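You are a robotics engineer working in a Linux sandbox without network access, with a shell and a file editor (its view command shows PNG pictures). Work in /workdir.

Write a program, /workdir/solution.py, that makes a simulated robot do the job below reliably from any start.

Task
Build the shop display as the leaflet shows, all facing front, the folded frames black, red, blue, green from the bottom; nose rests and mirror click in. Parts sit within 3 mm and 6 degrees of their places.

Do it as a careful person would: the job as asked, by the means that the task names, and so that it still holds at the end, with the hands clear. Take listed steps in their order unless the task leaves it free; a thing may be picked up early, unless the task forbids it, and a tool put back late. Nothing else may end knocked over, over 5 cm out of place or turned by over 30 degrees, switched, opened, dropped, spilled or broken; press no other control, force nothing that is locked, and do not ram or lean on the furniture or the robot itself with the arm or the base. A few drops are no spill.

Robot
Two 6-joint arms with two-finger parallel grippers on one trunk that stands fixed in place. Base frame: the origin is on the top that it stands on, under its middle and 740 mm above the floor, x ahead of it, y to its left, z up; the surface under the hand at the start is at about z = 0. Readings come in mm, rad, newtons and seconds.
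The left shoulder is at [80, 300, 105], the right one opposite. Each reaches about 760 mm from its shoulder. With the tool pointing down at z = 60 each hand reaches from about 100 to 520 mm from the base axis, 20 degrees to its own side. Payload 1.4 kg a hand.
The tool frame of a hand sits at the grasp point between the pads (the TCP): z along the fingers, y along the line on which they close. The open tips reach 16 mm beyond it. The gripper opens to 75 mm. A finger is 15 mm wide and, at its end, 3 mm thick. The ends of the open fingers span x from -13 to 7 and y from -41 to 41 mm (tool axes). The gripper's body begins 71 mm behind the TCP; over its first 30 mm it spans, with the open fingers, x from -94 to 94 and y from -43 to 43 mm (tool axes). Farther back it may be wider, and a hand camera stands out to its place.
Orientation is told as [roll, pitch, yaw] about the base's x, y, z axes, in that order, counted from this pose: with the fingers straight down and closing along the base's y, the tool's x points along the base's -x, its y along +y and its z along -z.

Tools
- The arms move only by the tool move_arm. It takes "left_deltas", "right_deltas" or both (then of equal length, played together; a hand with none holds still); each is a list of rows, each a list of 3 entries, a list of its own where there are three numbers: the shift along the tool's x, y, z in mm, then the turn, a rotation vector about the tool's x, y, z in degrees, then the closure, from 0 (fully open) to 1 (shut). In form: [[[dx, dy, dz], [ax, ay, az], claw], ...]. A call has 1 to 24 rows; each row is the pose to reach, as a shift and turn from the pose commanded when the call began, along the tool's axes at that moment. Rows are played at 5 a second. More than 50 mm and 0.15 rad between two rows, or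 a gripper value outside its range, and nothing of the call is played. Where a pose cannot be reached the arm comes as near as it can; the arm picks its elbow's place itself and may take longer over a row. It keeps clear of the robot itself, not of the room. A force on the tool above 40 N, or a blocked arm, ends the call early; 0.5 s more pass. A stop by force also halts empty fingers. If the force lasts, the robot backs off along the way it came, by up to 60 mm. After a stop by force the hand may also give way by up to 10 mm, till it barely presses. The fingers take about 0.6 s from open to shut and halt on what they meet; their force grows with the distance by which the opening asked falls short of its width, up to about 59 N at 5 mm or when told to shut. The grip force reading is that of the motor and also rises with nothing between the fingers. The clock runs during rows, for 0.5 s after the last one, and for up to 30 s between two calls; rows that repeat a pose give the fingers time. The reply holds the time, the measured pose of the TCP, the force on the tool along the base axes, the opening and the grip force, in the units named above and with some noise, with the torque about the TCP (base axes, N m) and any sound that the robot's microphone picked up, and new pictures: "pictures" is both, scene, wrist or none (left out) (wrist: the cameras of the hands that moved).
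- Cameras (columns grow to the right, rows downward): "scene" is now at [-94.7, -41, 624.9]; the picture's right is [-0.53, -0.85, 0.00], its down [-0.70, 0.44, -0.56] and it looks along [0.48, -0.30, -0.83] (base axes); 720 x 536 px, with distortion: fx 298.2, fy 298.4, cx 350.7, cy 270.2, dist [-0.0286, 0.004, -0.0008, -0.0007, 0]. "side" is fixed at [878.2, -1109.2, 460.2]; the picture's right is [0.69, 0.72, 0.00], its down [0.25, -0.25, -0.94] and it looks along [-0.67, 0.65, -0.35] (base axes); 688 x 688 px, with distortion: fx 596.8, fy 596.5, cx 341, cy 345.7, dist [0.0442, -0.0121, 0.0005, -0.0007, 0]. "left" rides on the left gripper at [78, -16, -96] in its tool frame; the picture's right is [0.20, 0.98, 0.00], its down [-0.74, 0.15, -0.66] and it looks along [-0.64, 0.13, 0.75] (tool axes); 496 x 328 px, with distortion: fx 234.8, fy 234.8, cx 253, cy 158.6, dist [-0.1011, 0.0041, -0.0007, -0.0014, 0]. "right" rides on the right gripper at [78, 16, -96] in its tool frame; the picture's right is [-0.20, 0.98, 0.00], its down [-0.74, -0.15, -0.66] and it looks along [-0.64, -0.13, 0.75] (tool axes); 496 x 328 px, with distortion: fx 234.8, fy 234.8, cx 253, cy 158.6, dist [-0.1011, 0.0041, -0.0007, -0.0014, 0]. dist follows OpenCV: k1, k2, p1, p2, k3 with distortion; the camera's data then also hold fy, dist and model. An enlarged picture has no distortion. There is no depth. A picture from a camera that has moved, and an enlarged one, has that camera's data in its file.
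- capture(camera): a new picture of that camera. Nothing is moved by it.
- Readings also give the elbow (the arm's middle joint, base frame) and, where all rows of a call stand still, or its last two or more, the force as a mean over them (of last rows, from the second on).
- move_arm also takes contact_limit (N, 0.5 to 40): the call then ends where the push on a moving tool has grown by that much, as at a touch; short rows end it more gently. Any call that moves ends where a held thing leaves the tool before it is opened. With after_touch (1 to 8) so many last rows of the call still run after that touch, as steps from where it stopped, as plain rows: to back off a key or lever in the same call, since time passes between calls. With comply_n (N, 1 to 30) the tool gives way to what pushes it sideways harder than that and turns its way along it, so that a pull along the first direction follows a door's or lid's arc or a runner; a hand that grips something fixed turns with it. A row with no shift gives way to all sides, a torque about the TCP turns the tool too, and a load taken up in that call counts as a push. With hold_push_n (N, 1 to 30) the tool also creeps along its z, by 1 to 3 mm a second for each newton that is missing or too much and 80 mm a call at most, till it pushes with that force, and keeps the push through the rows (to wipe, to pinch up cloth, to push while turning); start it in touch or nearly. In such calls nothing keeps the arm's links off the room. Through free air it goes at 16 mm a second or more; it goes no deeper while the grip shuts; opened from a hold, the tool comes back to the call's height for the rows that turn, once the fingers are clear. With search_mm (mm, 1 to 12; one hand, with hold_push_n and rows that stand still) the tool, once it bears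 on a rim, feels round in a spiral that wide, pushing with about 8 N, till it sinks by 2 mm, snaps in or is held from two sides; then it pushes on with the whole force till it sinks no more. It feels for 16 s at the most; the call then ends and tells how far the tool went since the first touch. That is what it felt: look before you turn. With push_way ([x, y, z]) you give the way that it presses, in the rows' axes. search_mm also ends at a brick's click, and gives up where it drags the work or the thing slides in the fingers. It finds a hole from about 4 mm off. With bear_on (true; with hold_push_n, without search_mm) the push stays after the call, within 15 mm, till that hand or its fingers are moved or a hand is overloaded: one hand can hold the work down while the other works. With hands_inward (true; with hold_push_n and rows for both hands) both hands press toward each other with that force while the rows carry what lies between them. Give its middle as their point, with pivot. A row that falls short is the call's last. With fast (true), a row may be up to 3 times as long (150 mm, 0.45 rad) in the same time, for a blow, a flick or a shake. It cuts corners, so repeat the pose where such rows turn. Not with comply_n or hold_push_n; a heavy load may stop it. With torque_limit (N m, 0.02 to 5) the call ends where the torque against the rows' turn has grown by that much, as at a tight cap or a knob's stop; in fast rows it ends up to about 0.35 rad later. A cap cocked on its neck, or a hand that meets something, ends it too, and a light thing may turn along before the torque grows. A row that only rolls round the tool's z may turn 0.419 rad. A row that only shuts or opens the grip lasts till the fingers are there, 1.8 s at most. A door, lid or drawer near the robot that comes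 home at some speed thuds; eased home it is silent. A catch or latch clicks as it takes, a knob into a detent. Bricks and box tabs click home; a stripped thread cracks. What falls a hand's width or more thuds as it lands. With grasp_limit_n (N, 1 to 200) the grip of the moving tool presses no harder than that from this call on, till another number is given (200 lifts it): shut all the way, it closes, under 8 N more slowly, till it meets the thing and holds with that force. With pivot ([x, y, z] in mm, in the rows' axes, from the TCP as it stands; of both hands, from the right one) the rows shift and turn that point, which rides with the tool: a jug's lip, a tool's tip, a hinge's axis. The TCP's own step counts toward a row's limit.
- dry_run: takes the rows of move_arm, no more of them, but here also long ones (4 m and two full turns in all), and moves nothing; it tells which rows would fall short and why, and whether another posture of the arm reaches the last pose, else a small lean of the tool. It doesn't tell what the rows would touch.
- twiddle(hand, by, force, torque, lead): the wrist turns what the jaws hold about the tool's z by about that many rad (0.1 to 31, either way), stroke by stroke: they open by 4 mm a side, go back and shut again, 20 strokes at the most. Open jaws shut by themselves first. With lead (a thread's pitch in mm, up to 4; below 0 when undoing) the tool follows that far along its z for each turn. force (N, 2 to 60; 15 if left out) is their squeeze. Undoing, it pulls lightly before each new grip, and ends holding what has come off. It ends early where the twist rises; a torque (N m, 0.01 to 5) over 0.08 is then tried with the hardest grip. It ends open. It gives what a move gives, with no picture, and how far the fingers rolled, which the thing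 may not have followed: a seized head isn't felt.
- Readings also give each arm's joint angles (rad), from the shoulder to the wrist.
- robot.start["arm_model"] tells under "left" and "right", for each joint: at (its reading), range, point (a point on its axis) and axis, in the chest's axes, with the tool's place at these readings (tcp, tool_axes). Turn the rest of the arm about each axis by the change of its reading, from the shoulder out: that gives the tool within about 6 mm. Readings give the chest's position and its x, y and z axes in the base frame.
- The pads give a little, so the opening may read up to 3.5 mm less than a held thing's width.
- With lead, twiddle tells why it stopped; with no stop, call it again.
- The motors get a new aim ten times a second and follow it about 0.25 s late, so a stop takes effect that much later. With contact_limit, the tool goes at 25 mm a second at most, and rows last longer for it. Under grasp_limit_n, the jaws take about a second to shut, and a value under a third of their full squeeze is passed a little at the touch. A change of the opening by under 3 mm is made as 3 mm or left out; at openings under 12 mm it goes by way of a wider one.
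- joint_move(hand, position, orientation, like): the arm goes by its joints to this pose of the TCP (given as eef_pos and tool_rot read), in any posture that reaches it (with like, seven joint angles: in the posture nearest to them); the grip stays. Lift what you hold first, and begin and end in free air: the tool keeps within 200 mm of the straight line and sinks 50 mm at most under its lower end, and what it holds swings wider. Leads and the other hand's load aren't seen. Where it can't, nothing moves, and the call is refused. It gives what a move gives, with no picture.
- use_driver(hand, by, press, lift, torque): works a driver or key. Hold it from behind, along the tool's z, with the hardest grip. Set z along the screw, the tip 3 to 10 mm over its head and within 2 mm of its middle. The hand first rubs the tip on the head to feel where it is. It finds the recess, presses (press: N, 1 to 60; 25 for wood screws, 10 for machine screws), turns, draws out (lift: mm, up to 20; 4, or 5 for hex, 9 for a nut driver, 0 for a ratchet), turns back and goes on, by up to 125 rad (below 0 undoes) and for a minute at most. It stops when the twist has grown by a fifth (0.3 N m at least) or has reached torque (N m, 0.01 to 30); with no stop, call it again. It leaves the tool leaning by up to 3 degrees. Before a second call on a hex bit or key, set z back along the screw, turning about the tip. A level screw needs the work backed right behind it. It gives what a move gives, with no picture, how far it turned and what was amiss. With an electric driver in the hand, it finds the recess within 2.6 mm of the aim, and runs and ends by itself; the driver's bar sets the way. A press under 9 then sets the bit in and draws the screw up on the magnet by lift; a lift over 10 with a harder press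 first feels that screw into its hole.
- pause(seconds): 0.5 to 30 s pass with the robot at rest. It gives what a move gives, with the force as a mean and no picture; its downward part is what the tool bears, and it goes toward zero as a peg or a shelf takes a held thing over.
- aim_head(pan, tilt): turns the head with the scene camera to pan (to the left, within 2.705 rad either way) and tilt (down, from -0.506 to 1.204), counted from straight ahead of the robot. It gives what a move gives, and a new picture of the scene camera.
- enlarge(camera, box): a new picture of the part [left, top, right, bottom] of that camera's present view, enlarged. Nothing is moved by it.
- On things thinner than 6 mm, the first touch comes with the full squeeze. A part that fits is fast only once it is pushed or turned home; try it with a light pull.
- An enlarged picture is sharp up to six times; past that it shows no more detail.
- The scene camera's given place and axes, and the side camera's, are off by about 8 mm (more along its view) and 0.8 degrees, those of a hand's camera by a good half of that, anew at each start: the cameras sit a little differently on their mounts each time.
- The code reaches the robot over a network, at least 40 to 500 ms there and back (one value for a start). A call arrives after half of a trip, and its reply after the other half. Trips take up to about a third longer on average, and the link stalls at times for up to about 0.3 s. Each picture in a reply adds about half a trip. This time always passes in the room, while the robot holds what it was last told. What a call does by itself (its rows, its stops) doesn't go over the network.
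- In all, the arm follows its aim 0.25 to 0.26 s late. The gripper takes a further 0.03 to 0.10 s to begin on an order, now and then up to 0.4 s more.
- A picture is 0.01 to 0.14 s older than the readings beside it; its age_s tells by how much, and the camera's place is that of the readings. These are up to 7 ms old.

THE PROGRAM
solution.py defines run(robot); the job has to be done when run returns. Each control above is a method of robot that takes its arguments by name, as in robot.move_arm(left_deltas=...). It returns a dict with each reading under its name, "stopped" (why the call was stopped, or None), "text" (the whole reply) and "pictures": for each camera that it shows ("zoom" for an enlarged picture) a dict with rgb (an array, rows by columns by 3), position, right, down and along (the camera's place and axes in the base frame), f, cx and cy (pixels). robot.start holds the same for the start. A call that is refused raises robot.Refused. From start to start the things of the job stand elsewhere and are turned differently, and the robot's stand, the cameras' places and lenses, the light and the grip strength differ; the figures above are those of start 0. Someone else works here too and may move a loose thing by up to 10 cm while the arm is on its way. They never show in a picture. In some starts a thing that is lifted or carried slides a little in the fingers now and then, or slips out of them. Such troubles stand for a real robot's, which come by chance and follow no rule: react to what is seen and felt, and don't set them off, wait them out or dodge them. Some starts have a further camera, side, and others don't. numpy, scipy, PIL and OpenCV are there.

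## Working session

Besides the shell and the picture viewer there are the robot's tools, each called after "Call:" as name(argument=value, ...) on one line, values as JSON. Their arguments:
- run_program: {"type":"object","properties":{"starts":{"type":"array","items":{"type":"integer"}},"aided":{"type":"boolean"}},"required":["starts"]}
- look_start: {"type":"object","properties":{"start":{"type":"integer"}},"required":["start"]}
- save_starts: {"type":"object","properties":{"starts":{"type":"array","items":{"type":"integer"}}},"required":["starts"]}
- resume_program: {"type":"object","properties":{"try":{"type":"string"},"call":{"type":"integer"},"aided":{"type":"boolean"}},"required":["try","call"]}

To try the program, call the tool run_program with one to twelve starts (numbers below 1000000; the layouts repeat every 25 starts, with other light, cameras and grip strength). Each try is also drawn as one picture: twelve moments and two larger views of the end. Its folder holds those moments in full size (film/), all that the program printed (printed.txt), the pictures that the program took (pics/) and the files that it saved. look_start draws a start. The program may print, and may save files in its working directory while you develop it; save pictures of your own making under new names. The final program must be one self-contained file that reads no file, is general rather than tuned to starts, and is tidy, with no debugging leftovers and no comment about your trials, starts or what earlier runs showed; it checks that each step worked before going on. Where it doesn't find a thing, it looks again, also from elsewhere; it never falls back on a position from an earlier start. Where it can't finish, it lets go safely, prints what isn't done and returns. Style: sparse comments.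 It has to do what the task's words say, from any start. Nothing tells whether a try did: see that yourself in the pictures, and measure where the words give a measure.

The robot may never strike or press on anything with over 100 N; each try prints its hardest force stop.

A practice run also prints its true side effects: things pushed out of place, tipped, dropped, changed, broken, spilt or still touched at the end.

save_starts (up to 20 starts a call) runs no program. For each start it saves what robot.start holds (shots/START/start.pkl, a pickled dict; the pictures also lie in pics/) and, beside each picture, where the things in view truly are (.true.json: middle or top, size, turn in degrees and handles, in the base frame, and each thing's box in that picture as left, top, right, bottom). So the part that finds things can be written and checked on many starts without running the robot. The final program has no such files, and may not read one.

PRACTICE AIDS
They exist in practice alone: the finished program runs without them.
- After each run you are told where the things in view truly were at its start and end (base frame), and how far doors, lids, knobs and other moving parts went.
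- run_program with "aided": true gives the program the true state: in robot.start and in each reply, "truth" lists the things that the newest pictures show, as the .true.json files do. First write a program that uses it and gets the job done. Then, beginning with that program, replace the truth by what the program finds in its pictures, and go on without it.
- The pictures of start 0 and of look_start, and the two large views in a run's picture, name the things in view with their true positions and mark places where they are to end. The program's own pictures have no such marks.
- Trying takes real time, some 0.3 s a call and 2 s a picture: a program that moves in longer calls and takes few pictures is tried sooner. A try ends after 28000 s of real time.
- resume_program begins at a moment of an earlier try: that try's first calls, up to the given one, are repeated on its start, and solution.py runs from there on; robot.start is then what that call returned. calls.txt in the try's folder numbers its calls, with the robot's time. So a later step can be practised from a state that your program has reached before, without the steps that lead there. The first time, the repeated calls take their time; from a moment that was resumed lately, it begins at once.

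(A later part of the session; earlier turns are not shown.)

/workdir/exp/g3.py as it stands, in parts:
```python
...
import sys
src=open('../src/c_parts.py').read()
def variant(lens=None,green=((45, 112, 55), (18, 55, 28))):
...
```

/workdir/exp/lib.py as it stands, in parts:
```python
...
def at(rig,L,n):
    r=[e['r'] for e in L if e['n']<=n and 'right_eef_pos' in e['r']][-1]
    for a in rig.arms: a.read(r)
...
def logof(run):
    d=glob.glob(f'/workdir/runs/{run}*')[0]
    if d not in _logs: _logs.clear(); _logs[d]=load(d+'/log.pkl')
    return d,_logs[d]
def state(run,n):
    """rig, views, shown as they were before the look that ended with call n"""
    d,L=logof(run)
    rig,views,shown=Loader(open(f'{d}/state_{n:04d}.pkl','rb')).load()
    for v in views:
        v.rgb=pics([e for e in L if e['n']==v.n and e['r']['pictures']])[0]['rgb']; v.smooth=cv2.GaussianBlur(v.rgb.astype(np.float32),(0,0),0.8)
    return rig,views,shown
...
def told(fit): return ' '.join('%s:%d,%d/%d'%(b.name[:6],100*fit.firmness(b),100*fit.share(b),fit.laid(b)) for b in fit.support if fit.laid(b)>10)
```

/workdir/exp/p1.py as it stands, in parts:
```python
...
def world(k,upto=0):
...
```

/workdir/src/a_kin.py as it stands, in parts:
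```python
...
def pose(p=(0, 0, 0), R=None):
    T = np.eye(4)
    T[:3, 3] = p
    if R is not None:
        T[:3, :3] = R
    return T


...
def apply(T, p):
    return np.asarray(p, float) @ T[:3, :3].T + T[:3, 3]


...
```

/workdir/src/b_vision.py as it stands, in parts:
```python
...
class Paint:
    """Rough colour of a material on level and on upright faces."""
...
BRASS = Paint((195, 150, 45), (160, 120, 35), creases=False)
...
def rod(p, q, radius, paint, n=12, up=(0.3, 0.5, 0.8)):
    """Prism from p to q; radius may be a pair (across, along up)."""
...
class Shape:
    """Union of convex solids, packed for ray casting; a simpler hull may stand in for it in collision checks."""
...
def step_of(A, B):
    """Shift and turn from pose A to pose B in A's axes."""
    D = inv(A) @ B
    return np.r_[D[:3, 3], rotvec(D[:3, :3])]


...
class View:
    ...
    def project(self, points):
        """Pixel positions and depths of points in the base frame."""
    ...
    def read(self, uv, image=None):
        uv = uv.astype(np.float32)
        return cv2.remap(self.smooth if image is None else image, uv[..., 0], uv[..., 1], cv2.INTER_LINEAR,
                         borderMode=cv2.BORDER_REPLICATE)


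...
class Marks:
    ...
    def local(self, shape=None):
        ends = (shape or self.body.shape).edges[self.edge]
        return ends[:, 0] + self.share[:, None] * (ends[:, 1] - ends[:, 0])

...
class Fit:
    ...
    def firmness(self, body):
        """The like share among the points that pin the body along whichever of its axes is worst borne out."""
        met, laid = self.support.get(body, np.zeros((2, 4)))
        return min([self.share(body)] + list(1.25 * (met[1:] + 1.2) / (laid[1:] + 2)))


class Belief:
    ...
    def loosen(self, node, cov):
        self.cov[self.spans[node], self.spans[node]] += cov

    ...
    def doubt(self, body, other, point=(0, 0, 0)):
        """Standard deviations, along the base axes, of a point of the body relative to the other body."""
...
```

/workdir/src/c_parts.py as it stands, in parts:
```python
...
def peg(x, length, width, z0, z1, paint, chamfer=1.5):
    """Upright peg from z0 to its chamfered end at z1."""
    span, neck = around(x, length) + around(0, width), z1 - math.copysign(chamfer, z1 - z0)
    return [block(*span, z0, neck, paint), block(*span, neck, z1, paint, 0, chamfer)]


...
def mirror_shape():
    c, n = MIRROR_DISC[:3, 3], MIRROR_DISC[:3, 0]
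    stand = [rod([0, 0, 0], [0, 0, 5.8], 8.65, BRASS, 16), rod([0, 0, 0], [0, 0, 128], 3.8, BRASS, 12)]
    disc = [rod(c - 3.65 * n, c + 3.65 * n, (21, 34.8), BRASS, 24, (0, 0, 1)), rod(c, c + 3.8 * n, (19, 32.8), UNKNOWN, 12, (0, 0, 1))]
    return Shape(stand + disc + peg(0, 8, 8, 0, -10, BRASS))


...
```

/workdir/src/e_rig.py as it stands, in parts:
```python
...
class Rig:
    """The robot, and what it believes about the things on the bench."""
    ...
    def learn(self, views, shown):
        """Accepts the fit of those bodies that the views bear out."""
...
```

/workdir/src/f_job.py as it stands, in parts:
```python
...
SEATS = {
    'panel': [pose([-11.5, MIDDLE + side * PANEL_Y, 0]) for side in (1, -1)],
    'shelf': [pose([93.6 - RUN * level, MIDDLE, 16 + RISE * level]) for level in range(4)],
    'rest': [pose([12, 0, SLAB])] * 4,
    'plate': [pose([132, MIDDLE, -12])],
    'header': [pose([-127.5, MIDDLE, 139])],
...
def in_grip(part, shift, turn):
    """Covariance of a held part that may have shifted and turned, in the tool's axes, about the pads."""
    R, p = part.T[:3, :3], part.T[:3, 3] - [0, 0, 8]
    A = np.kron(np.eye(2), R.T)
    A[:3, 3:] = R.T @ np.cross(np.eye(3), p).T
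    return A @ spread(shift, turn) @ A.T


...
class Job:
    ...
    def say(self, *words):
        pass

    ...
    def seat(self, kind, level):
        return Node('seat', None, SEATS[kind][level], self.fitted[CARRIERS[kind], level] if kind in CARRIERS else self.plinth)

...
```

View /workdir/tmp/m.png

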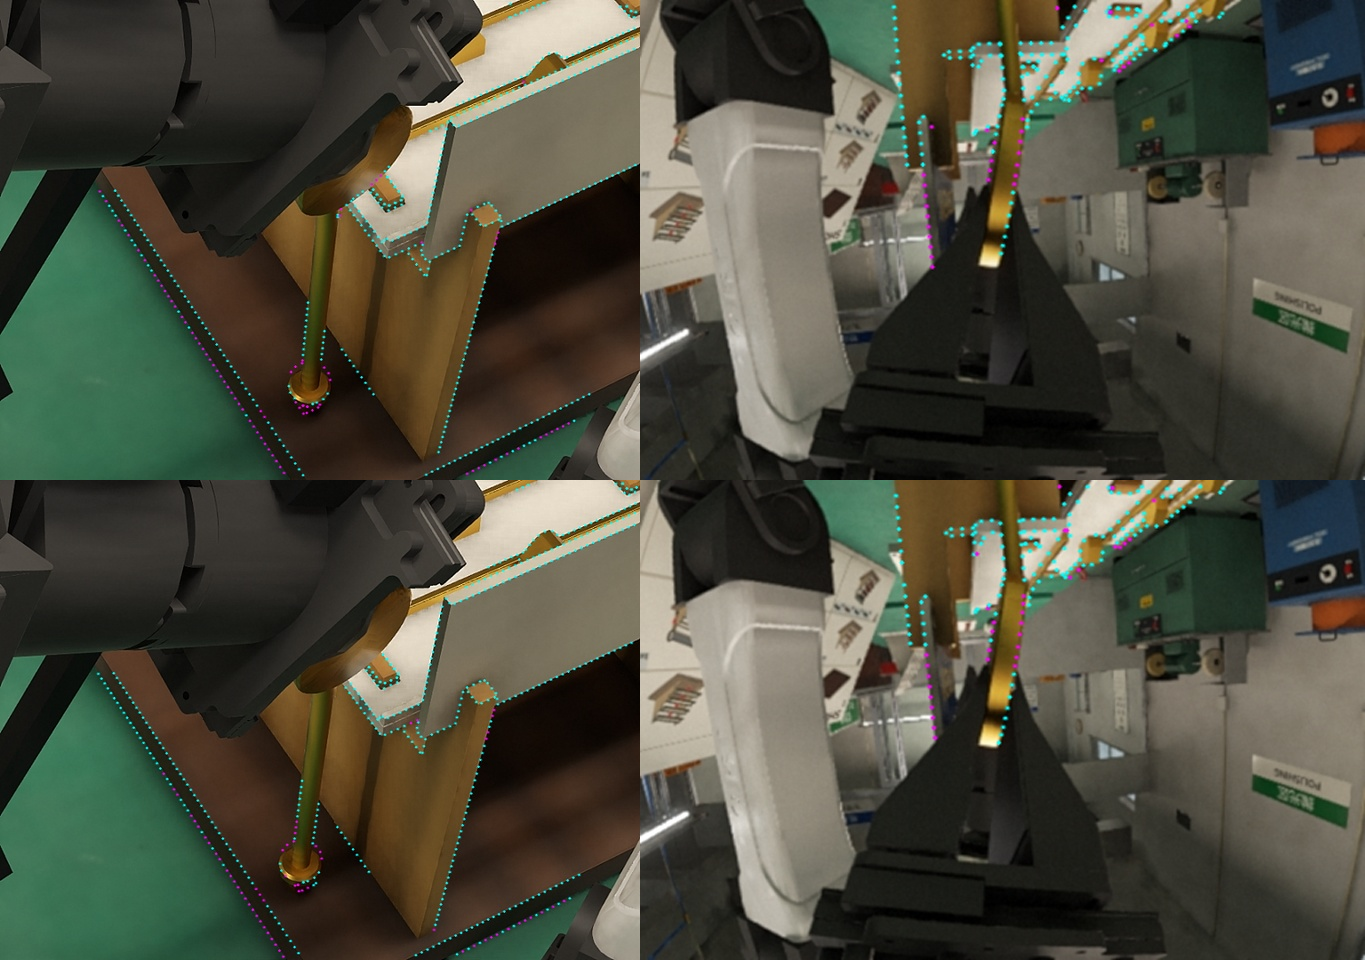

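```bash
cd /workdir && python - <<'E'
import glob,re
for d in sorted(glob.glob('runs/0[23]*')):
    try: L=open(d+'/say.txt').read().split('\n')
    except: continue
    on=False; out=[]
    for l in L:
        w=l.split()
        if len(w)>3 and w[1]=='==': on='mirror' in l
        if on and len(w)>1 and w[1]=='dipped':
            v=[float(x) for x in re.findall(r'-?\d+\.\d*',l)][:3]
            out.append(('*' if v[2]<-1.2 else '')+'(%.1f,%.1f,%.1f)'%tuple(v))
        if on and len(w)>1 and w[1]=='lowered':
            v=[float(x) for x in re.findall(r'-?\d+\.\d*',l)][:3]
            out.append('L(%.1f,%.1f,%.1f)'%tuple(v))
    if out and d[5:8]>='028': print(d[5:],' '.join(out[-12:]))
E
```

```text
028_start26 *(-0.5,-0.1,-2.7) L(0.2,-0.1,1.1)
028_start30 *(-0.5,0.7,-3.0) L(-1.2,-0.7,1.5)
032_start28 *(-0.4,0.7,-2.9) L(1.1,0.0,1.4)
033_start75 *(-1.2,0.1,-3.1) L(-1.6,-0.1,1.9)
033_start79 *(0.6,0.1,-4.3) L(-0.9,-0.8,1.1)
033_start80 *(-0.1,0.4,-2.7) L(-1.0,-0.9,1.5)
033_start82 *(-0.5,0.2,-3.2) L(1.5,-0.5,2.3)
034_start102 *(-0.9,0.1,-1.8) L(1.6,0.2,1.8)
034_start103 *(-1.0,1.1,-2.2) L(0.2,-0.5,2.1)
034_start106 *(1.2,-0.3,-2.9) L(1.0,-0.4,1.3)
034_start83 (-0.9,-0.9,0.4) (-0.9,-0.4,0.2) (-0.7,-1.5,0.3) (-1.1,0.4,-0.1) (0.6,-0.6,-0.1) (-1.2,-3.1,-0.4) (0.1,0.5,-0.3) (-0.5,0.4,-0.6) *(0.8,-0.9,-1.2) L(3.1,-1.4,2.6)
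034_start85 (0.5,-1.4,1.1) (-0.5,-0.6,1.0) (-0.4,-1.8,1.2) (0.1,-1.1,1.0) (0.3,-0.8,0.4) (-0.2,-1.2,-0.3) (0.1,-0.3,-0.4) (-0.1,0.6,-0.8) *(-0.2,0.5,-1.2) L(-0.2,-8.4,12.0) *(1.7,-0.7,-2.1) L(1.0,-1.3,1.5)
034_start86 (-0.6,-2.5,-0.8) (0.4,-4.0,-0.4) (0.5,-0.6,-1.1) (0.1,0.3,-0.7) (-1.1,-1.3,-0.2) (-1.2,-0.9,-0.8) (-2.1,2.5,-0.5) (-0.7,-0.2,-0.4) (-0.5,0.2,-0.4) (0.4,0.3,-0.4) *(1.8,-0.7,-6.3) L(2.2,-1.3,3.4)
```

```bash
cd /workdir/exp && cat > m1.py <<'E'
from lib import *
import sys
def zoom(v,centre,half,k,fit,bodies):
    uv=v.project(centre[None])[0][0]; o=np.round(uv-half).astype(int); o=np.clip(o,0,v.size-2*half)
    im=v.rgb[o[1]:o[1]+2*half,o[0]:o[0]+2*half]
    im=(255*(cv2.resize(im,None,fx=k,fy=k,interpolation=cv2.INTER_CUBIC)/255.)**0.6).astype(np.uint8)
    raw=im.copy()
    for m in fit.marks:
        if m.view is v:
            for p,g in zip(v.project(apply(m.body.world(),m.local()))[0],m.good):
                p=(p-o+0.5)*k-0.5
                cv2.circle(im,tuple(np.round(p).astype(int).tolist()),2,(0,255,255) if g else (255,0,255),-1,cv2.LINE_AA)
    return raw,im
rows=[]
for a in sys.argv[1:]:
    run,n=a.split(':'); rig,views,shown=state(run,int(n))
    fit=rig.learn(views,shown); print(told(fit))
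    m=[t for t in rig.things if t.name=='mirror'][0]
    print(step_of(rig.things[[t.name for t in rig.things].index('plinth')].world()@SEATS['mirror'][0],m.world()))
    rows.append(np.vstack(zoom(views[0],m.world()[:3,3],45,5,fit,shown)))
cv2.imwrite('/workdir/tmp/m.png',np.hstack(rows)[:,:,::-1])
E
ls ../runs/034_start83/look_08[0-1]* ../runs/034_start106/look_07[5-9]*; python m1.py 034_start86:750 034_start86:761 034_start86:1218
```

```text
../runs/034_start106/look_0758.jpg
../runs/034_start106/look_0763.jpg
../runs/034_start106/look_0771.jpg
../runs/034_start106/look_0795.jpg
../runs/034_start83/look_0802.jpg
../runs/034_start83/look_0811.jpg
mirror:81,81/77 rest:78,83/11 plinth:68,68/180 shelf:98,98/98 header:93,93/120 panel:94,94/127 shelf:100,100/35 shelf:75,91/12 shelf:75,75/20
[-2.17  6.04 12.64  0.02  0.01  0.  ]
mirror:71,71/73 plinth:63,63/174 shelf:98,98/105 header:94,94/124 panel:96,96/133 shelf:97,97/40 shelf:79,83/18
[ 0.22  0.01 12.85 -0.    0.01  0.  ]
mirror:72,72/65 plinth:74,74/172 shelf:95,95/93 header:95,95/121 panel:98,98/121 shelf:93,93/33 shelf:68,73/15
[ 0.19  2.19 14.1   0.01 -0.   -0.01]
```

View /workdir/tmp/m.png

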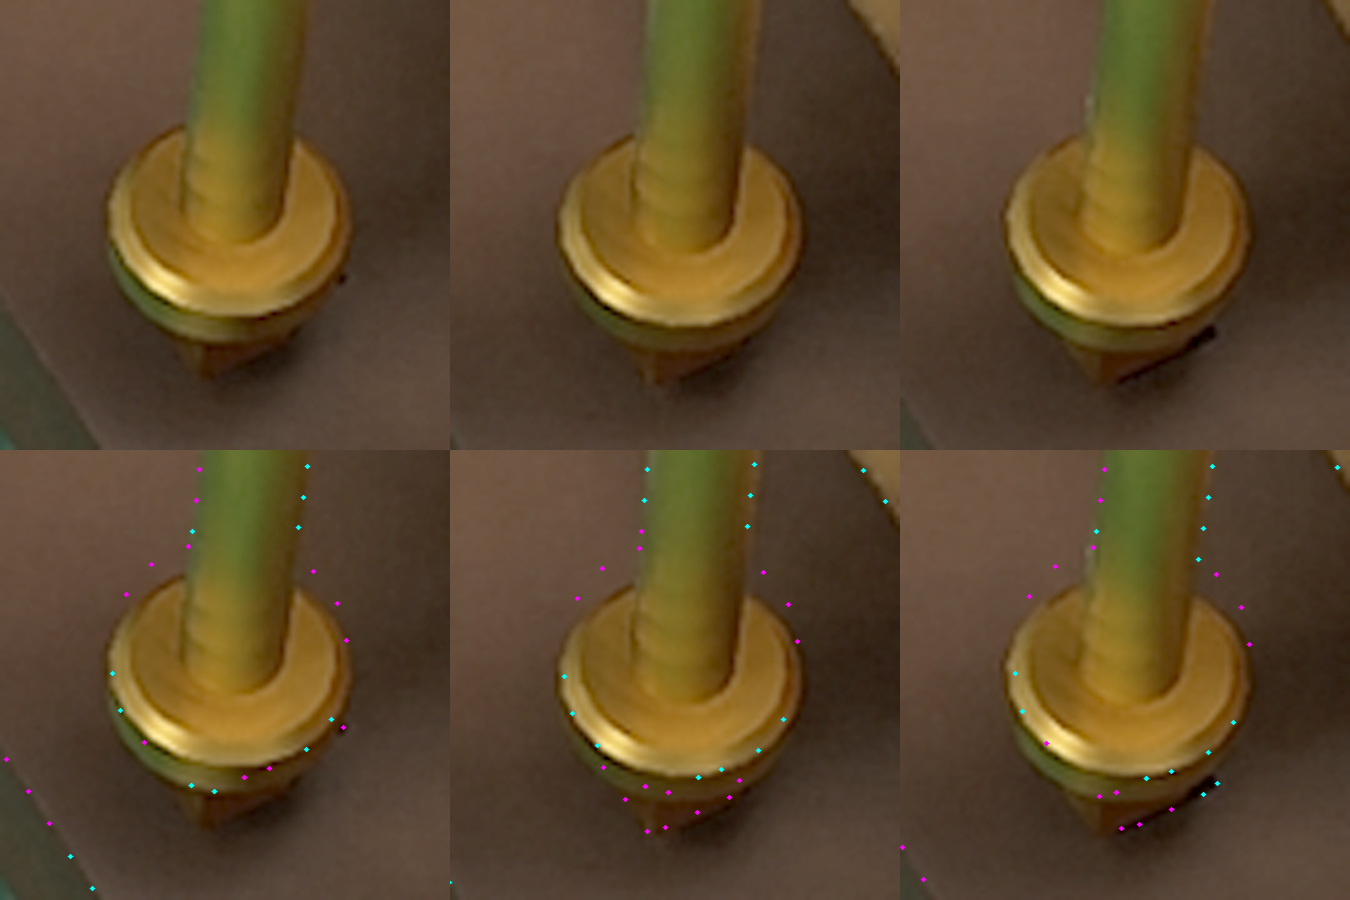

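```bash
cd /workdir/exp && cat > m2.py <<'E'
from lib import *
import sys,re
def zoom(v,centre,half,size,fit):
    uv=v.project(centre[None])[0][0]; o=np.round(uv-half).astype(int); o=np.clip(o,0,v.size-2*half); k=size/(2*half)
    im=v.rgb[o[1]:o[1]+2*half,o[0]:o[0]+2*half]
    im=(255*(cv2.resize(im,(size,size),interpolation=cv2.INTER_CUBIC)/255.)**0.75).astype(np.uint8)
    for m in fit.marks:
        if m.view is v:
            for p,g in zip(v.project(apply(m.body.world(),m.local()))[0],m.good):
                p=(p-o+0.5)*k-0.5
                cv2.circle(im,tuple(np.round(p).astype(int).tolist()),2,(0,255,255) if g else (255,0,255),-1,cv2.LINE_AA)
    return im
ims=[]
for run in sys.argv[1:]:
    d,L=logof(run); on=False; ns=[]
    for l in open(d+'/say.txt'):
        w=l.split()
        if len(w)>3 and w[1]=='==': on='mirror' in l
        if on and w[1]=='look': ns.append(int(w[0]))
        if on and w[1]=='hover': break
    n=ns[-1]; rig,views,shown=state(run,n)
    m=[t for t in rig.things if t.name=='mirror'][0]; seat=[t for t in rig.things if t.name=='plinth'][0]
    rel=lambda: step_of(seat.world()@SEATS['mirror'][0],m.world()@pose([0,0,-10]))[:3]
    a=rel(); rig.belief.loosen(m,in_grip(m,[1.5,.1,1.5],[.2,1,.2]))
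    fit=rig.learn(views,shown)
    print(run,n,told(fit)[:20],a.round(1),(rel()-a).round(1))
    ims.append(zoom(views[0],m.world()[:3,3],40,300,fit))
ims+=[ims[0]*0]*(-len(ims)%5)
cv2.imwrite('/workdir/tmp/m.png',np.vstack([np.hstack(ims[i:i+5]) for i in range(0,len(ims),5)])[:,:,::-1])
E
python m2.py 033_start75 033_start79 033_start80 033_start82 034_start102 034_start103 034_start106 034_start83 034_start85 034_start86
```

```text
033_start75 1056 mirror:77,77/89 rest [-0.2 -0.6  4.5] [-0.1  0.1 -0.4]
033_start79 737 mirror:72,72/68 plin [1.  0.5 5.4] [-1.  -0.1  0.6]
033_start80 1035 mirror:72,72/66 rest [-0.1 -0.4  6.2] [-0.5  0.1  0.4]
033_start82 805 mirror:69,69/61 plin [-0.8 -0.5  7.1] [ 0.7 -0.6 -0.1]
034_start102 817 mirror:78,78/67 plin [-0.1 -0.6  6.3] [ 0.2  0.  -0. ]
034_start103 809 mirror:77,77/79 rest [-0.1 -0.   6.5] [-0.1  0.5  0.7]
034_start106 771 mirror:76,76/70 rest [ 0.3 -0.4  6. ] [-0.3  0.5  0. ]
034_start83 802 mirror:64,64/66 rest [-0.8 -1.1  7.3] [ 0.5  0.2 -0.7]
034_start85 803 mirror:59,61/66 plin [ 0.1 -1.   7.5] [-0.   0.2 -0.5]
034_start86 761 mirror:69,69/74 plin [0.3 0.2 2.8] [-0.1 -0.3  0.1]
```

View /workdir/tmp/m.png

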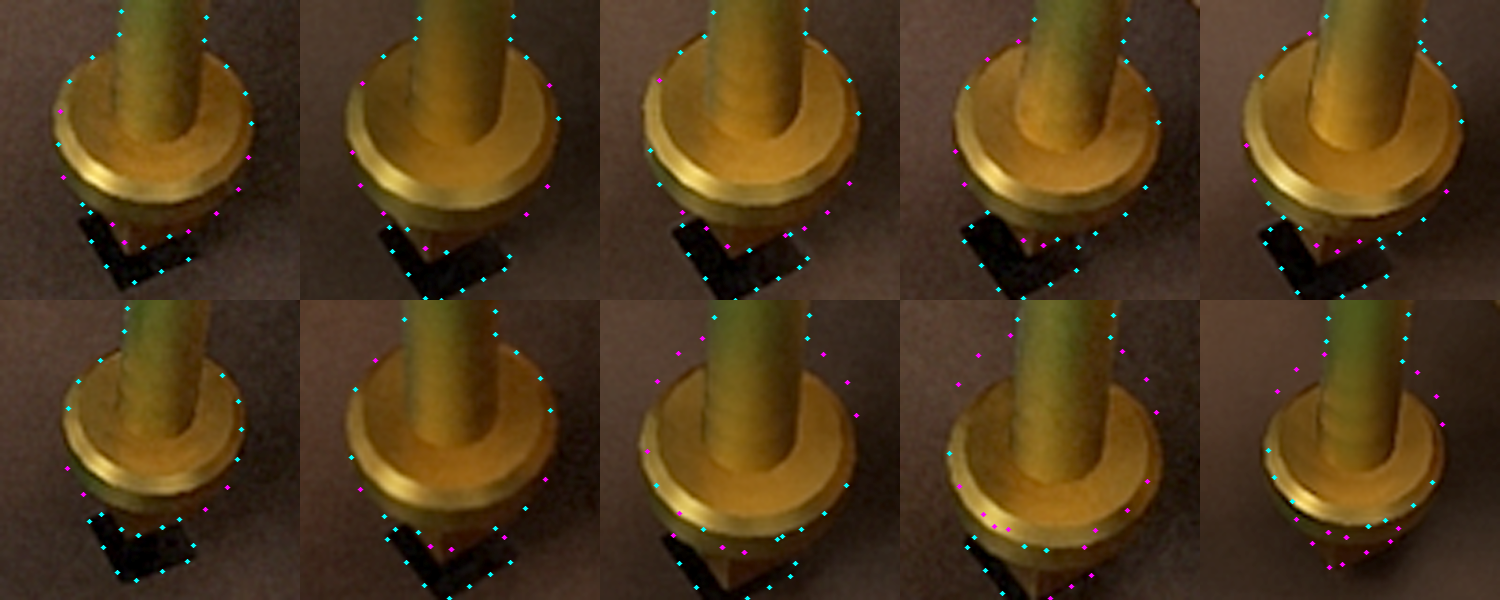

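```bash
cd /workdir && python - <<'E'
p='src/c_parts.py'
s=open(p).read()
s=s.replace("""    stand = [rod([0, 0, 0], [0, 0, 5.8], 8.65, BRASS, 16), rod([0, 0, 0], [0, 0, 128], 3.8, BRASS, 12)]
""","""    bright, shaded = Paint(BRASS.top, BRASS.top, creases=False), Paint((100, 68, 40), (100, 68, 40))
    stand = [rod([0, 0, 0], [0, 0, 4.4], 8.6, shaded, 16), rod([0, 0, 4.4], [0, 0, 5], 8.65, bright, 16), rod([0, 0, 0], [0, 0, 128], 3.8, BRASS)]
""")
s=s.replace("return Shape(stand + disc + peg(0, 8, 8, 0, -10, BRASS))","return Shape(stand + disc + peg(0, 8, 8, 0, -10, shaded))")
open(p,'w').write(s)
E
cd exp && python m2.py 033_start75 033_start79 033_start80 033_start82 034_start102 034_start103 034_start106 034_start83 034_start85 034_start86
```

```text
033_start75 1056 mirror:75,75/93 rest [-0.2 -0.6  4.5] [ 0.2 -0.1 -0.2]
033_start79 737 mirror:78,78/77 plin [1.  0.5 5.4] [-0.8 -0.3  0.7]
033_start80 1035 mirror:75,75/74 rest [-0.1 -0.4  6.2] [-0.2 -0.   0.8]
033_start82 805 mirror:74,74/67 plin [-0.8 -0.5  7.1] [ 0.4 -0.6 -0.2]
034_start102 817 mirror:80,80/72 plin [-0.1 -0.6  6.3] [-0.  -0.1 -0.2]
034_start103 809 mirror:74,74/83 rest [-0.1 -0.   6.5] [0.2 0.3 0.8]
034_start106 771 mirror:82,82/77 rest [ 0.3 -0.4  6. ] [-0.4  0.6 -0. ]
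034_start83 802 mirror:65,65/71 rest [-0.8 -1.1  7.3] [ 0.3  0.5 -1. ]
034_start85 803 mirror:51,59/76 plin [ 0.1 -1.   7.5] [-0.   0.2 -0.6]
034_start86 761 mirror:68,68/77 plin [0.3 0.2 2.8] [-0.4 -0.3 -0.4]
```

View /workdir/tmp/m.png

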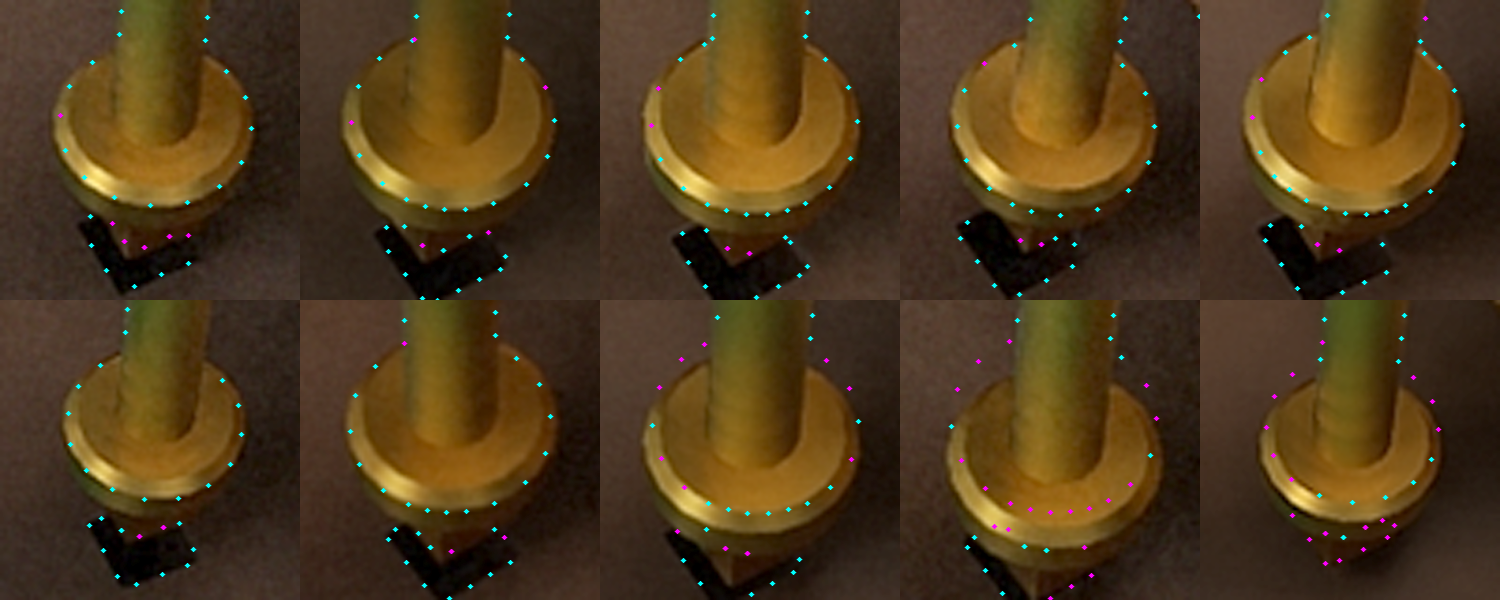

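```bash
cd /workdir/exp && cat > m3.py <<'E'
from lib import *
import sys,re
exec(open('m2.py').read().split('ims=[]')[0].split('import sys,re')[1])
ims=[]
for run in sys.argv[1:]:
    d,L=logof(run); on=False; ns=[]
    for l in open(d+'/say.txt'):
        w=l.split()
        if len(w)>3 and w[1]=='==': on='mirror' in l
        if on and w[1]=='look': ns.append(int(w[0]))
        if on and w[1]=='hover': break
    rig,views,shown=state(run,ns[2])
    m=[t for t in rig.things if t.name=='mirror'][0]; seat=[t for t in rig.things if t.name=='plinth'][0]
    rel=lambda: step_of(seat.world()@SEATS['mirror'][0],m.world()@pose([0,0,-10]))[:3]
    print(run,end=' ')
    for n in ns[2:]:
        r2,vs,sh=state(run,n)
        for v in vs: v.camera=rig.head if v.camera.name=='scene' else rig.left.camera
        if n!=ns[2]: at(rig,L,n); rig.belief.loosen(m,in_grip(m,[.4,.1,.4],[.2,.5,.2]))
        shown=[rig.things[r2.things.index(b)] for b in sh]
        a=rel(); sd=rig.belief.doubt(m,seat,(0,0,-10)) if m.parent is rig.left.hand else a*0
        fit=rig.learn(vs,shown,*([m] if 'focus' in Rig.learn.__code__.co_varnames[:4] else []))
        print(n,'%d'%(100*fit.firmness(m)),sd.round(1),(rel()-a).round(1),end=' | ')
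    print()
    ims.append(zoom(vs[0],m.world()[:3,3],40,300,fit))
ims+=[ims[0]*0]*(-len(ims)%5)
cv2.imwrite('/workdir/tmp/m.png',np.vstack([np.hstack(ims[i:i+5]) for i in range(0,len(ims),5)])[:,:,::-1])
E
python m3.py 033_start75 033_start79 033_start80 033_start82 034_start102 034_start103 034_start106 034_start83 034_start85 034_start86
```

```text
033_start75 1035 75 [3.5 4.4 1.6] [-2.4 -0.2  0.9] | 1040 60 [1.2 2.  1.1] [-0.1  1.9  0. ] | 1048 73 [0.9 1.7 0.9] [-0.4  0.8 -1. ] | 1052 73 [0.8 1.7 0.7] [-0.7 -0.  -0.5] | 1056 74 [0.8 1.7 0.6] [ 0.3  0.2 -0.1] | 
033_start79 726 75 [3.5 4.4 1.4] [-2.5  0.1  0. ] | 731 84 [1.2 1.9 1. ] [-1.2 -0.1  0.2] | 737 80 [0.9 1.7 0.8] [-0.6 -0.2  0.3] | 
033_start80 1023 82 [3.5 4.4 1.3] [-2.6  0.1  0.1] | 1028 77 [1.2 1.9 1. ] [-0.3 -1.3  0.5] | 1035 73 [0.9 1.7 0.8] [-1.   0.9  0.3] | 
033_start82 792 68 [3.4 4.3 1.2] [0.5 1.2 0.6] | 797 58 [1.2 1.9 1.1] [-1.9 -1.6  0.1] | 805 74 [0.9 1.7 0.9] [0.4 0.2 0.2] | 
034_start102 796 77 [3.5 4.4 1.4] [-0.3  0.5  0.7] | 801 83 [1.2 1.9 1.1] [-0.8 -2.   0.1] | 810 78 [0.9 1.7 0.8] [ 0.   1.7 -0.4] | 817 86 [0.8 1.7 0.7] [-0.2  0.1 -0.2] | 
034_start103 791 72 [3.5 4.4 1.4] [-2.2 -0.5  0.4] | 796 84 [1.2 2.  1.1] [-0.5  4.3 -0.6] | 803 77 [0.9 1.7 0.7] [ 0.1  0.3 -0.1] | 809 74 [0.8 1.7 0.6] [0.3 0.2 0.4] | 
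034_start106 758 68 [3.5 4.4 1.3] [-1.   0.5  0. ] | 763 82 [1.2 1.9 1. ] [-0.8 -1.7  0.1] | 771 75 [0.8 1.7 0.8] [-0.2  0.2  0.1] | 
034_start83 791 71 [3.5 4.4 1.5] [-2.7  0.3  0.7] | 796 73 [1.2 2.  1.1] [ 0.7  4.1 -0.6] | 802 61 [0.9 1.7 0.9] [ 0.7  0.2 -0.3] | 
034_start85 789 70 [3.5 4.4 1.5] [-2.5  1.1  0.1] | 794 35 [1.2 2.  1. ] [0.9 2.3 0. ] | 798 40 [0.9 1.8 0.9] [ 1.   1.4 -0.6] | 803 43 [0.8 1.7 0.9] [-0.2  1.4 -0.1] | 
034_start86 745 78 [3.5 4.4 1.5] [-0.8  2.  -0.1] | 750 79 [1.2 2.  1.1] [-0.6 -1.4  0. ] | 758 72 [0.9 1.7 0.8] [-0.5 -0.5  0.2] | 761 69 [0.8 1.7 0.7] [-0.3 -0.4 -0.1] | 
```

View /workdir/tmp/m.png

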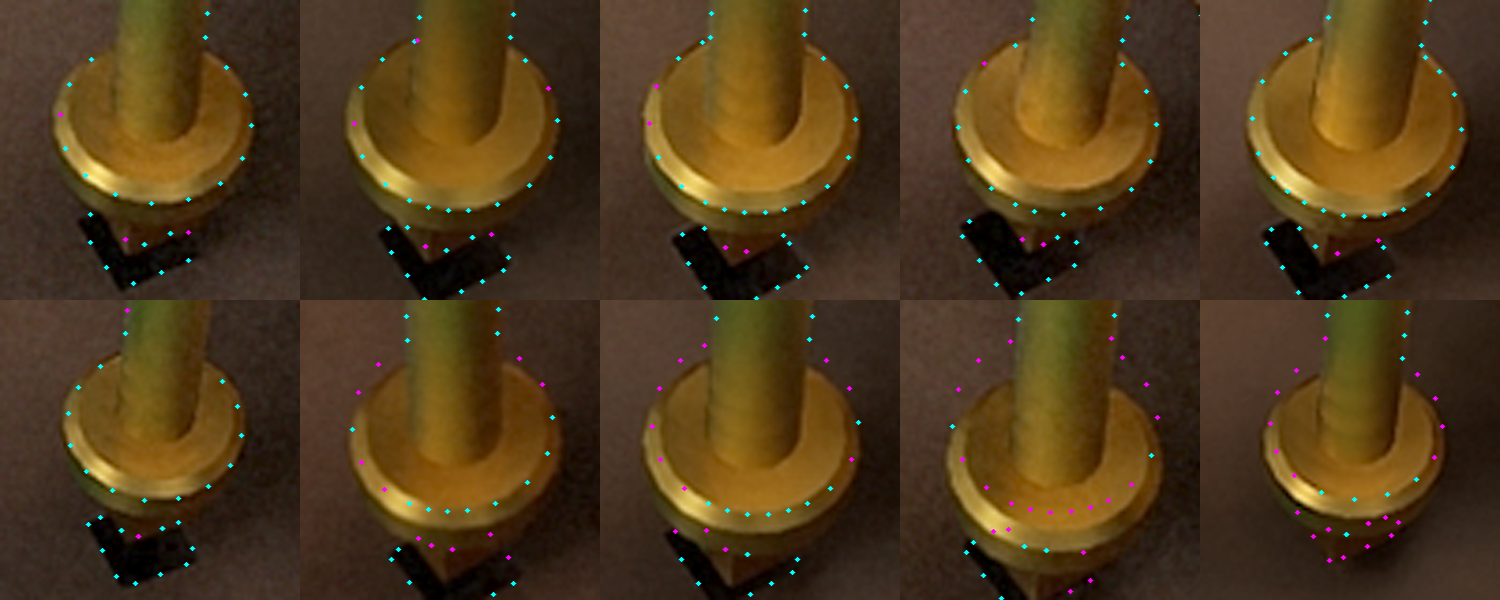

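```bash
cd /workdir && sed -i 's/rod(\[0, 0, 4.4\], \[0, 0, 5\], 8.65, bright, 16)/rod([0, 0, 4.4], [0, 0, 5], 8.65, bright, 40)/; s/rod(\[0, 0, 0\], \[0, 0, 4.4\], 8.6, shaded, 16)/rod([0, 0, 0], [0, 0, 4.4], 8.45, shaded, 16)/' src/c_parts.py && cd exp && python m3.py 033_start75 033_start79 033_start80 033_start82 034_start102 034_start103 034_start106 034_start83 034_start85 034_start86
```

```text
033_start75 1035 74 [3.5 4.4 1.6] [-2.5 -0.3  1.1] | 1040 89 [1.2 2.  1.1] [-0.9  3.2 -1.3] | 1048 83 [0.9 1.7 0.8] [ 0.6 -0.3 -0.1] | 1052 79 [0.8 1.7 0.7] [-0.6 -0.  -0.3] | 1056 79 [0.8 1.7 0.6] [ 0.3  0.1 -0. ] | 
033_start79 726 74 [3.5 4.4 1.4] [-2.6 -0.1 -0. ] | 731 84 [1.2 1.9 1. ] [-1.2  0.   0.3] | 737 80 [0.9 1.7 0.8] [-0.6 -0.2  0.4] | 
033_start80 1023 68 [3.5 4.4 1.3] [-0.9  0.8 -0.1] | 1028 78 [1.2 1.9 1.1] [-1.5 -2.1  0.3] | 1035 76 [0.9 1.7 0.9] [-1.2  1.1  0.2] | 
033_start82 792 65 [3.4 4.3 1.2] [0.4 1.2 0.6] | 797 67 [1.2 1.9 1.1] [-2.2 -2.9 -0. ] | 805 81 [0.9 1.7 0.9] [0.6 1.3 0.1] | 
034_start102 796 74 [3.5 4.4 1.4] [-0.5  0.5  0.6] | 801 87 [1.2 1.9 1.1] [-2.1 -0.9 -0.4] | 810 83 [0.9 1.7 0.8] [0.9 0.4 0.1] | 817 85 [0.8 1.7 0.7] [ 0.   0.1 -0. ] | 
034_start103 791 75 [3.5 4.4 1.4] [-0.9  0.3  0.6] | 796 67 [1.2 2.  1.1] [-0.1  2.3 -0.3] | 803 78 [0.9 1.7 0.7] [-1.3  1.5 -0.5] | 809 80 [0.8 1.6 0.6] [0.1 0.1 0.3] | 
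034_start106 758 66 [3.5 4.4 1.3] [-2.4 -0.3 -0.4] | 763 87 [1.2 1.9 1. ] [-1.4 -0.1 -0.1] | 771 80 [0.8 1.7 0.7] [-0.1  0.2 -0. ] | 
034_start83 791 70 [3.5 4.4 1.5] [-1.2  1.   0.6] | 796 71 [1.2 2.  1.1] [-0.5  3.3 -0.8] | 802 63 [0.9 1.7 0.9] [ 0.6  1.1 -0.2] | 
034_start85 789 60 [3.5 4.4 1.5] [-2.6  1.2 -0.1] | 794 61 [1.2 2.  1.1] [ 0.1  5.7 -1.3] | 798 58 [0.9 1.7 0.8] [ 0.1  0.7 -0.6] | 803 63 [0.8 1.7 0.8] [ 0.3 -0.5  0.1] | 
034_start86 745 72 [3.5 4.4 1.5] [-0.9  2.  -0. ] | 750 74 [1.2 2.  1.1] [-0.4 -1.2  0. ] | 758 71 [0.8 1.7 0.8] [-0.4  0.4  0.3] | 761 66 [0.8 1.7 0.7] [-0.2 -0.2  0. ] | 
```

View /workdir/tmp/m.png

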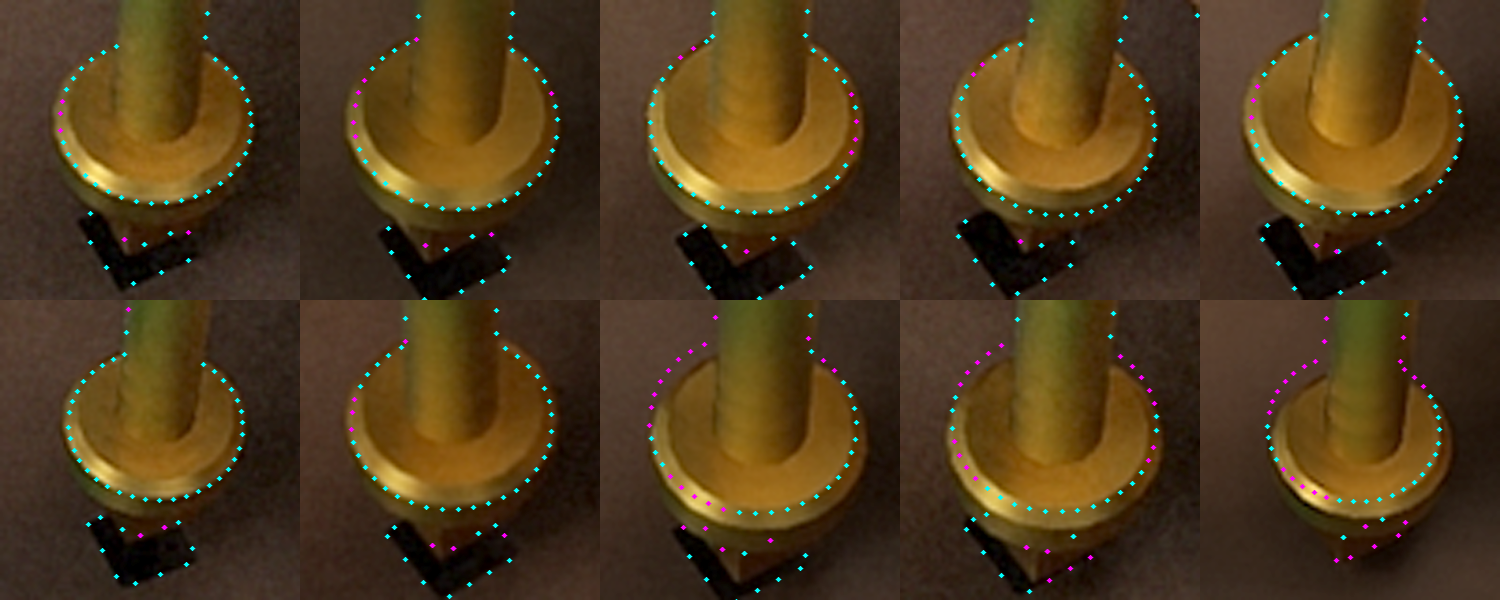

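```bash
cd /workdir && sed -i 's/rod(\[0, 0, 4.4\], \[0, 0, 5\], 8.65, bright, 40)/rod([0, 0, 4.5], [0, 0, 4.9], 8.95, bright, 40)/; s/rod(\[0, 0, 0\], \[0, 0, 4.4\], 8.45, shaded, 16)/rod([0, 0, 0.8], [0, 0, 4.5], 8.75, shaded, 16)/' src/c_parts.py && cd exp && python m3.py 033_start75 033_start79 033_start80 033_start82 034_start102 034_start103 034_start106 034_start83 034_start85 034_start86
```

```text
033_start75 1035 69 [3.5 4.4 1.6] [-2.3 -0.2  0.5] | 1040 85 [1.2 2.  1.1] [-0.7  2.7 -1.2] | 1048 81 [0.9 1.7 0.8] [ 0.5 -0.1 -0.1] | 1052 80 [0.8 1.7 0.7] [-0.6  0.1 -0.3] | 1056 78 [0.8 1.7 0.6] [0.3 0.1 0. ] | 
033_start79 726 60 [3.5 4.4 1.4] [-1.   1.   0.1] | 731 79 [1.2 1.9 1.1] [-2.1 -0.9  0.1] | 737 79 [0.9 1.7 0.8] [-0.6 -0.3  0.4] | 
033_start80 1023 65 [3.5 4.4 1.3] [-1.   0.8 -0.2] | 1028 78 [1.2 1.9 1.1] [-1.3 -2.2  0.4] | 1035 75 [0.9 1.7 0.9] [-1.2  1.1  0.2] | 
033_start82 792 73 [3.4 4.3 1.2] [-0.9  0.6  0.1] | 797 80 [1.2 1.9 1. ] [-2.1 -1.2 -0.2] | 805 64 [0.8 1.7 0.8] [1.1 1.  0.2] | 
034_start102 796 73 [3.5 4.4 1.4] [-0.5  0.5  0.7] | 801 88 [1.2 1.9 1.1] [-1.8 -0.8 -0.5] | 810 81 [0.9 1.7 0.8] [1.  0.4 0. ] | 817 81 [0.8 1.7 0.7] [ 0.   0.1 -0.1] | 
034_start103 791 72 [3.5 4.4 1.4] [-2.2 -0.5  0.2] | 796 55 [1.2 2.  1.1] [ 0.   2.  -0.5] | 803 76 [0.9 1.7 0.7] [-0.1  2.3 -0.3] | 809 76 [0.8 1.6 0.6] [0.3 0.2 0.4] | 
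034_start106 758 63 [3.5 4.4 1.3] [-2.7 -0.3 -0.3] | 763 82 [1.2 2.  1. ] [-0.7  0.   0.1] | 771 80 [0.8 1.7 0.7] [-0.1  0.2 -0. ] | 
034_start83 791 73 [3.5 4.4 1.5] [-2.7  0.3  0.3] | 796 69 [1.2 2.  1.1] [ 0.9  3.9 -0.4] | 802 80 [0.9 1.7 0.9] [-0.6  1.4 -0.8] | 
034_start85 789 50 [3.5 4.4 1.5] [1.6 3.1 0.3] | 794 33 [1.2 2.  1.1] [-0.2  0.4 -0.1] | 798 31 [1.2 2.5 1.1] [ 0.1  0.3 -0.1] | 803 36 [1.3 3.  1.1] [-0.2  1.   0.4] | 
034_start86 745 72 [3.5 4.4 1.5] [-0.8  2.  -0.2] | 750 83 [1.2 2.  1.1] [-2.  -0.3 -0.5] | 758 79 [0.8 1.7 0.7] [-0.5 -0.4  0.3] | 761 81 [0.8 1.6 0.7] [-0.3 -0.2 -0.1] | 
```

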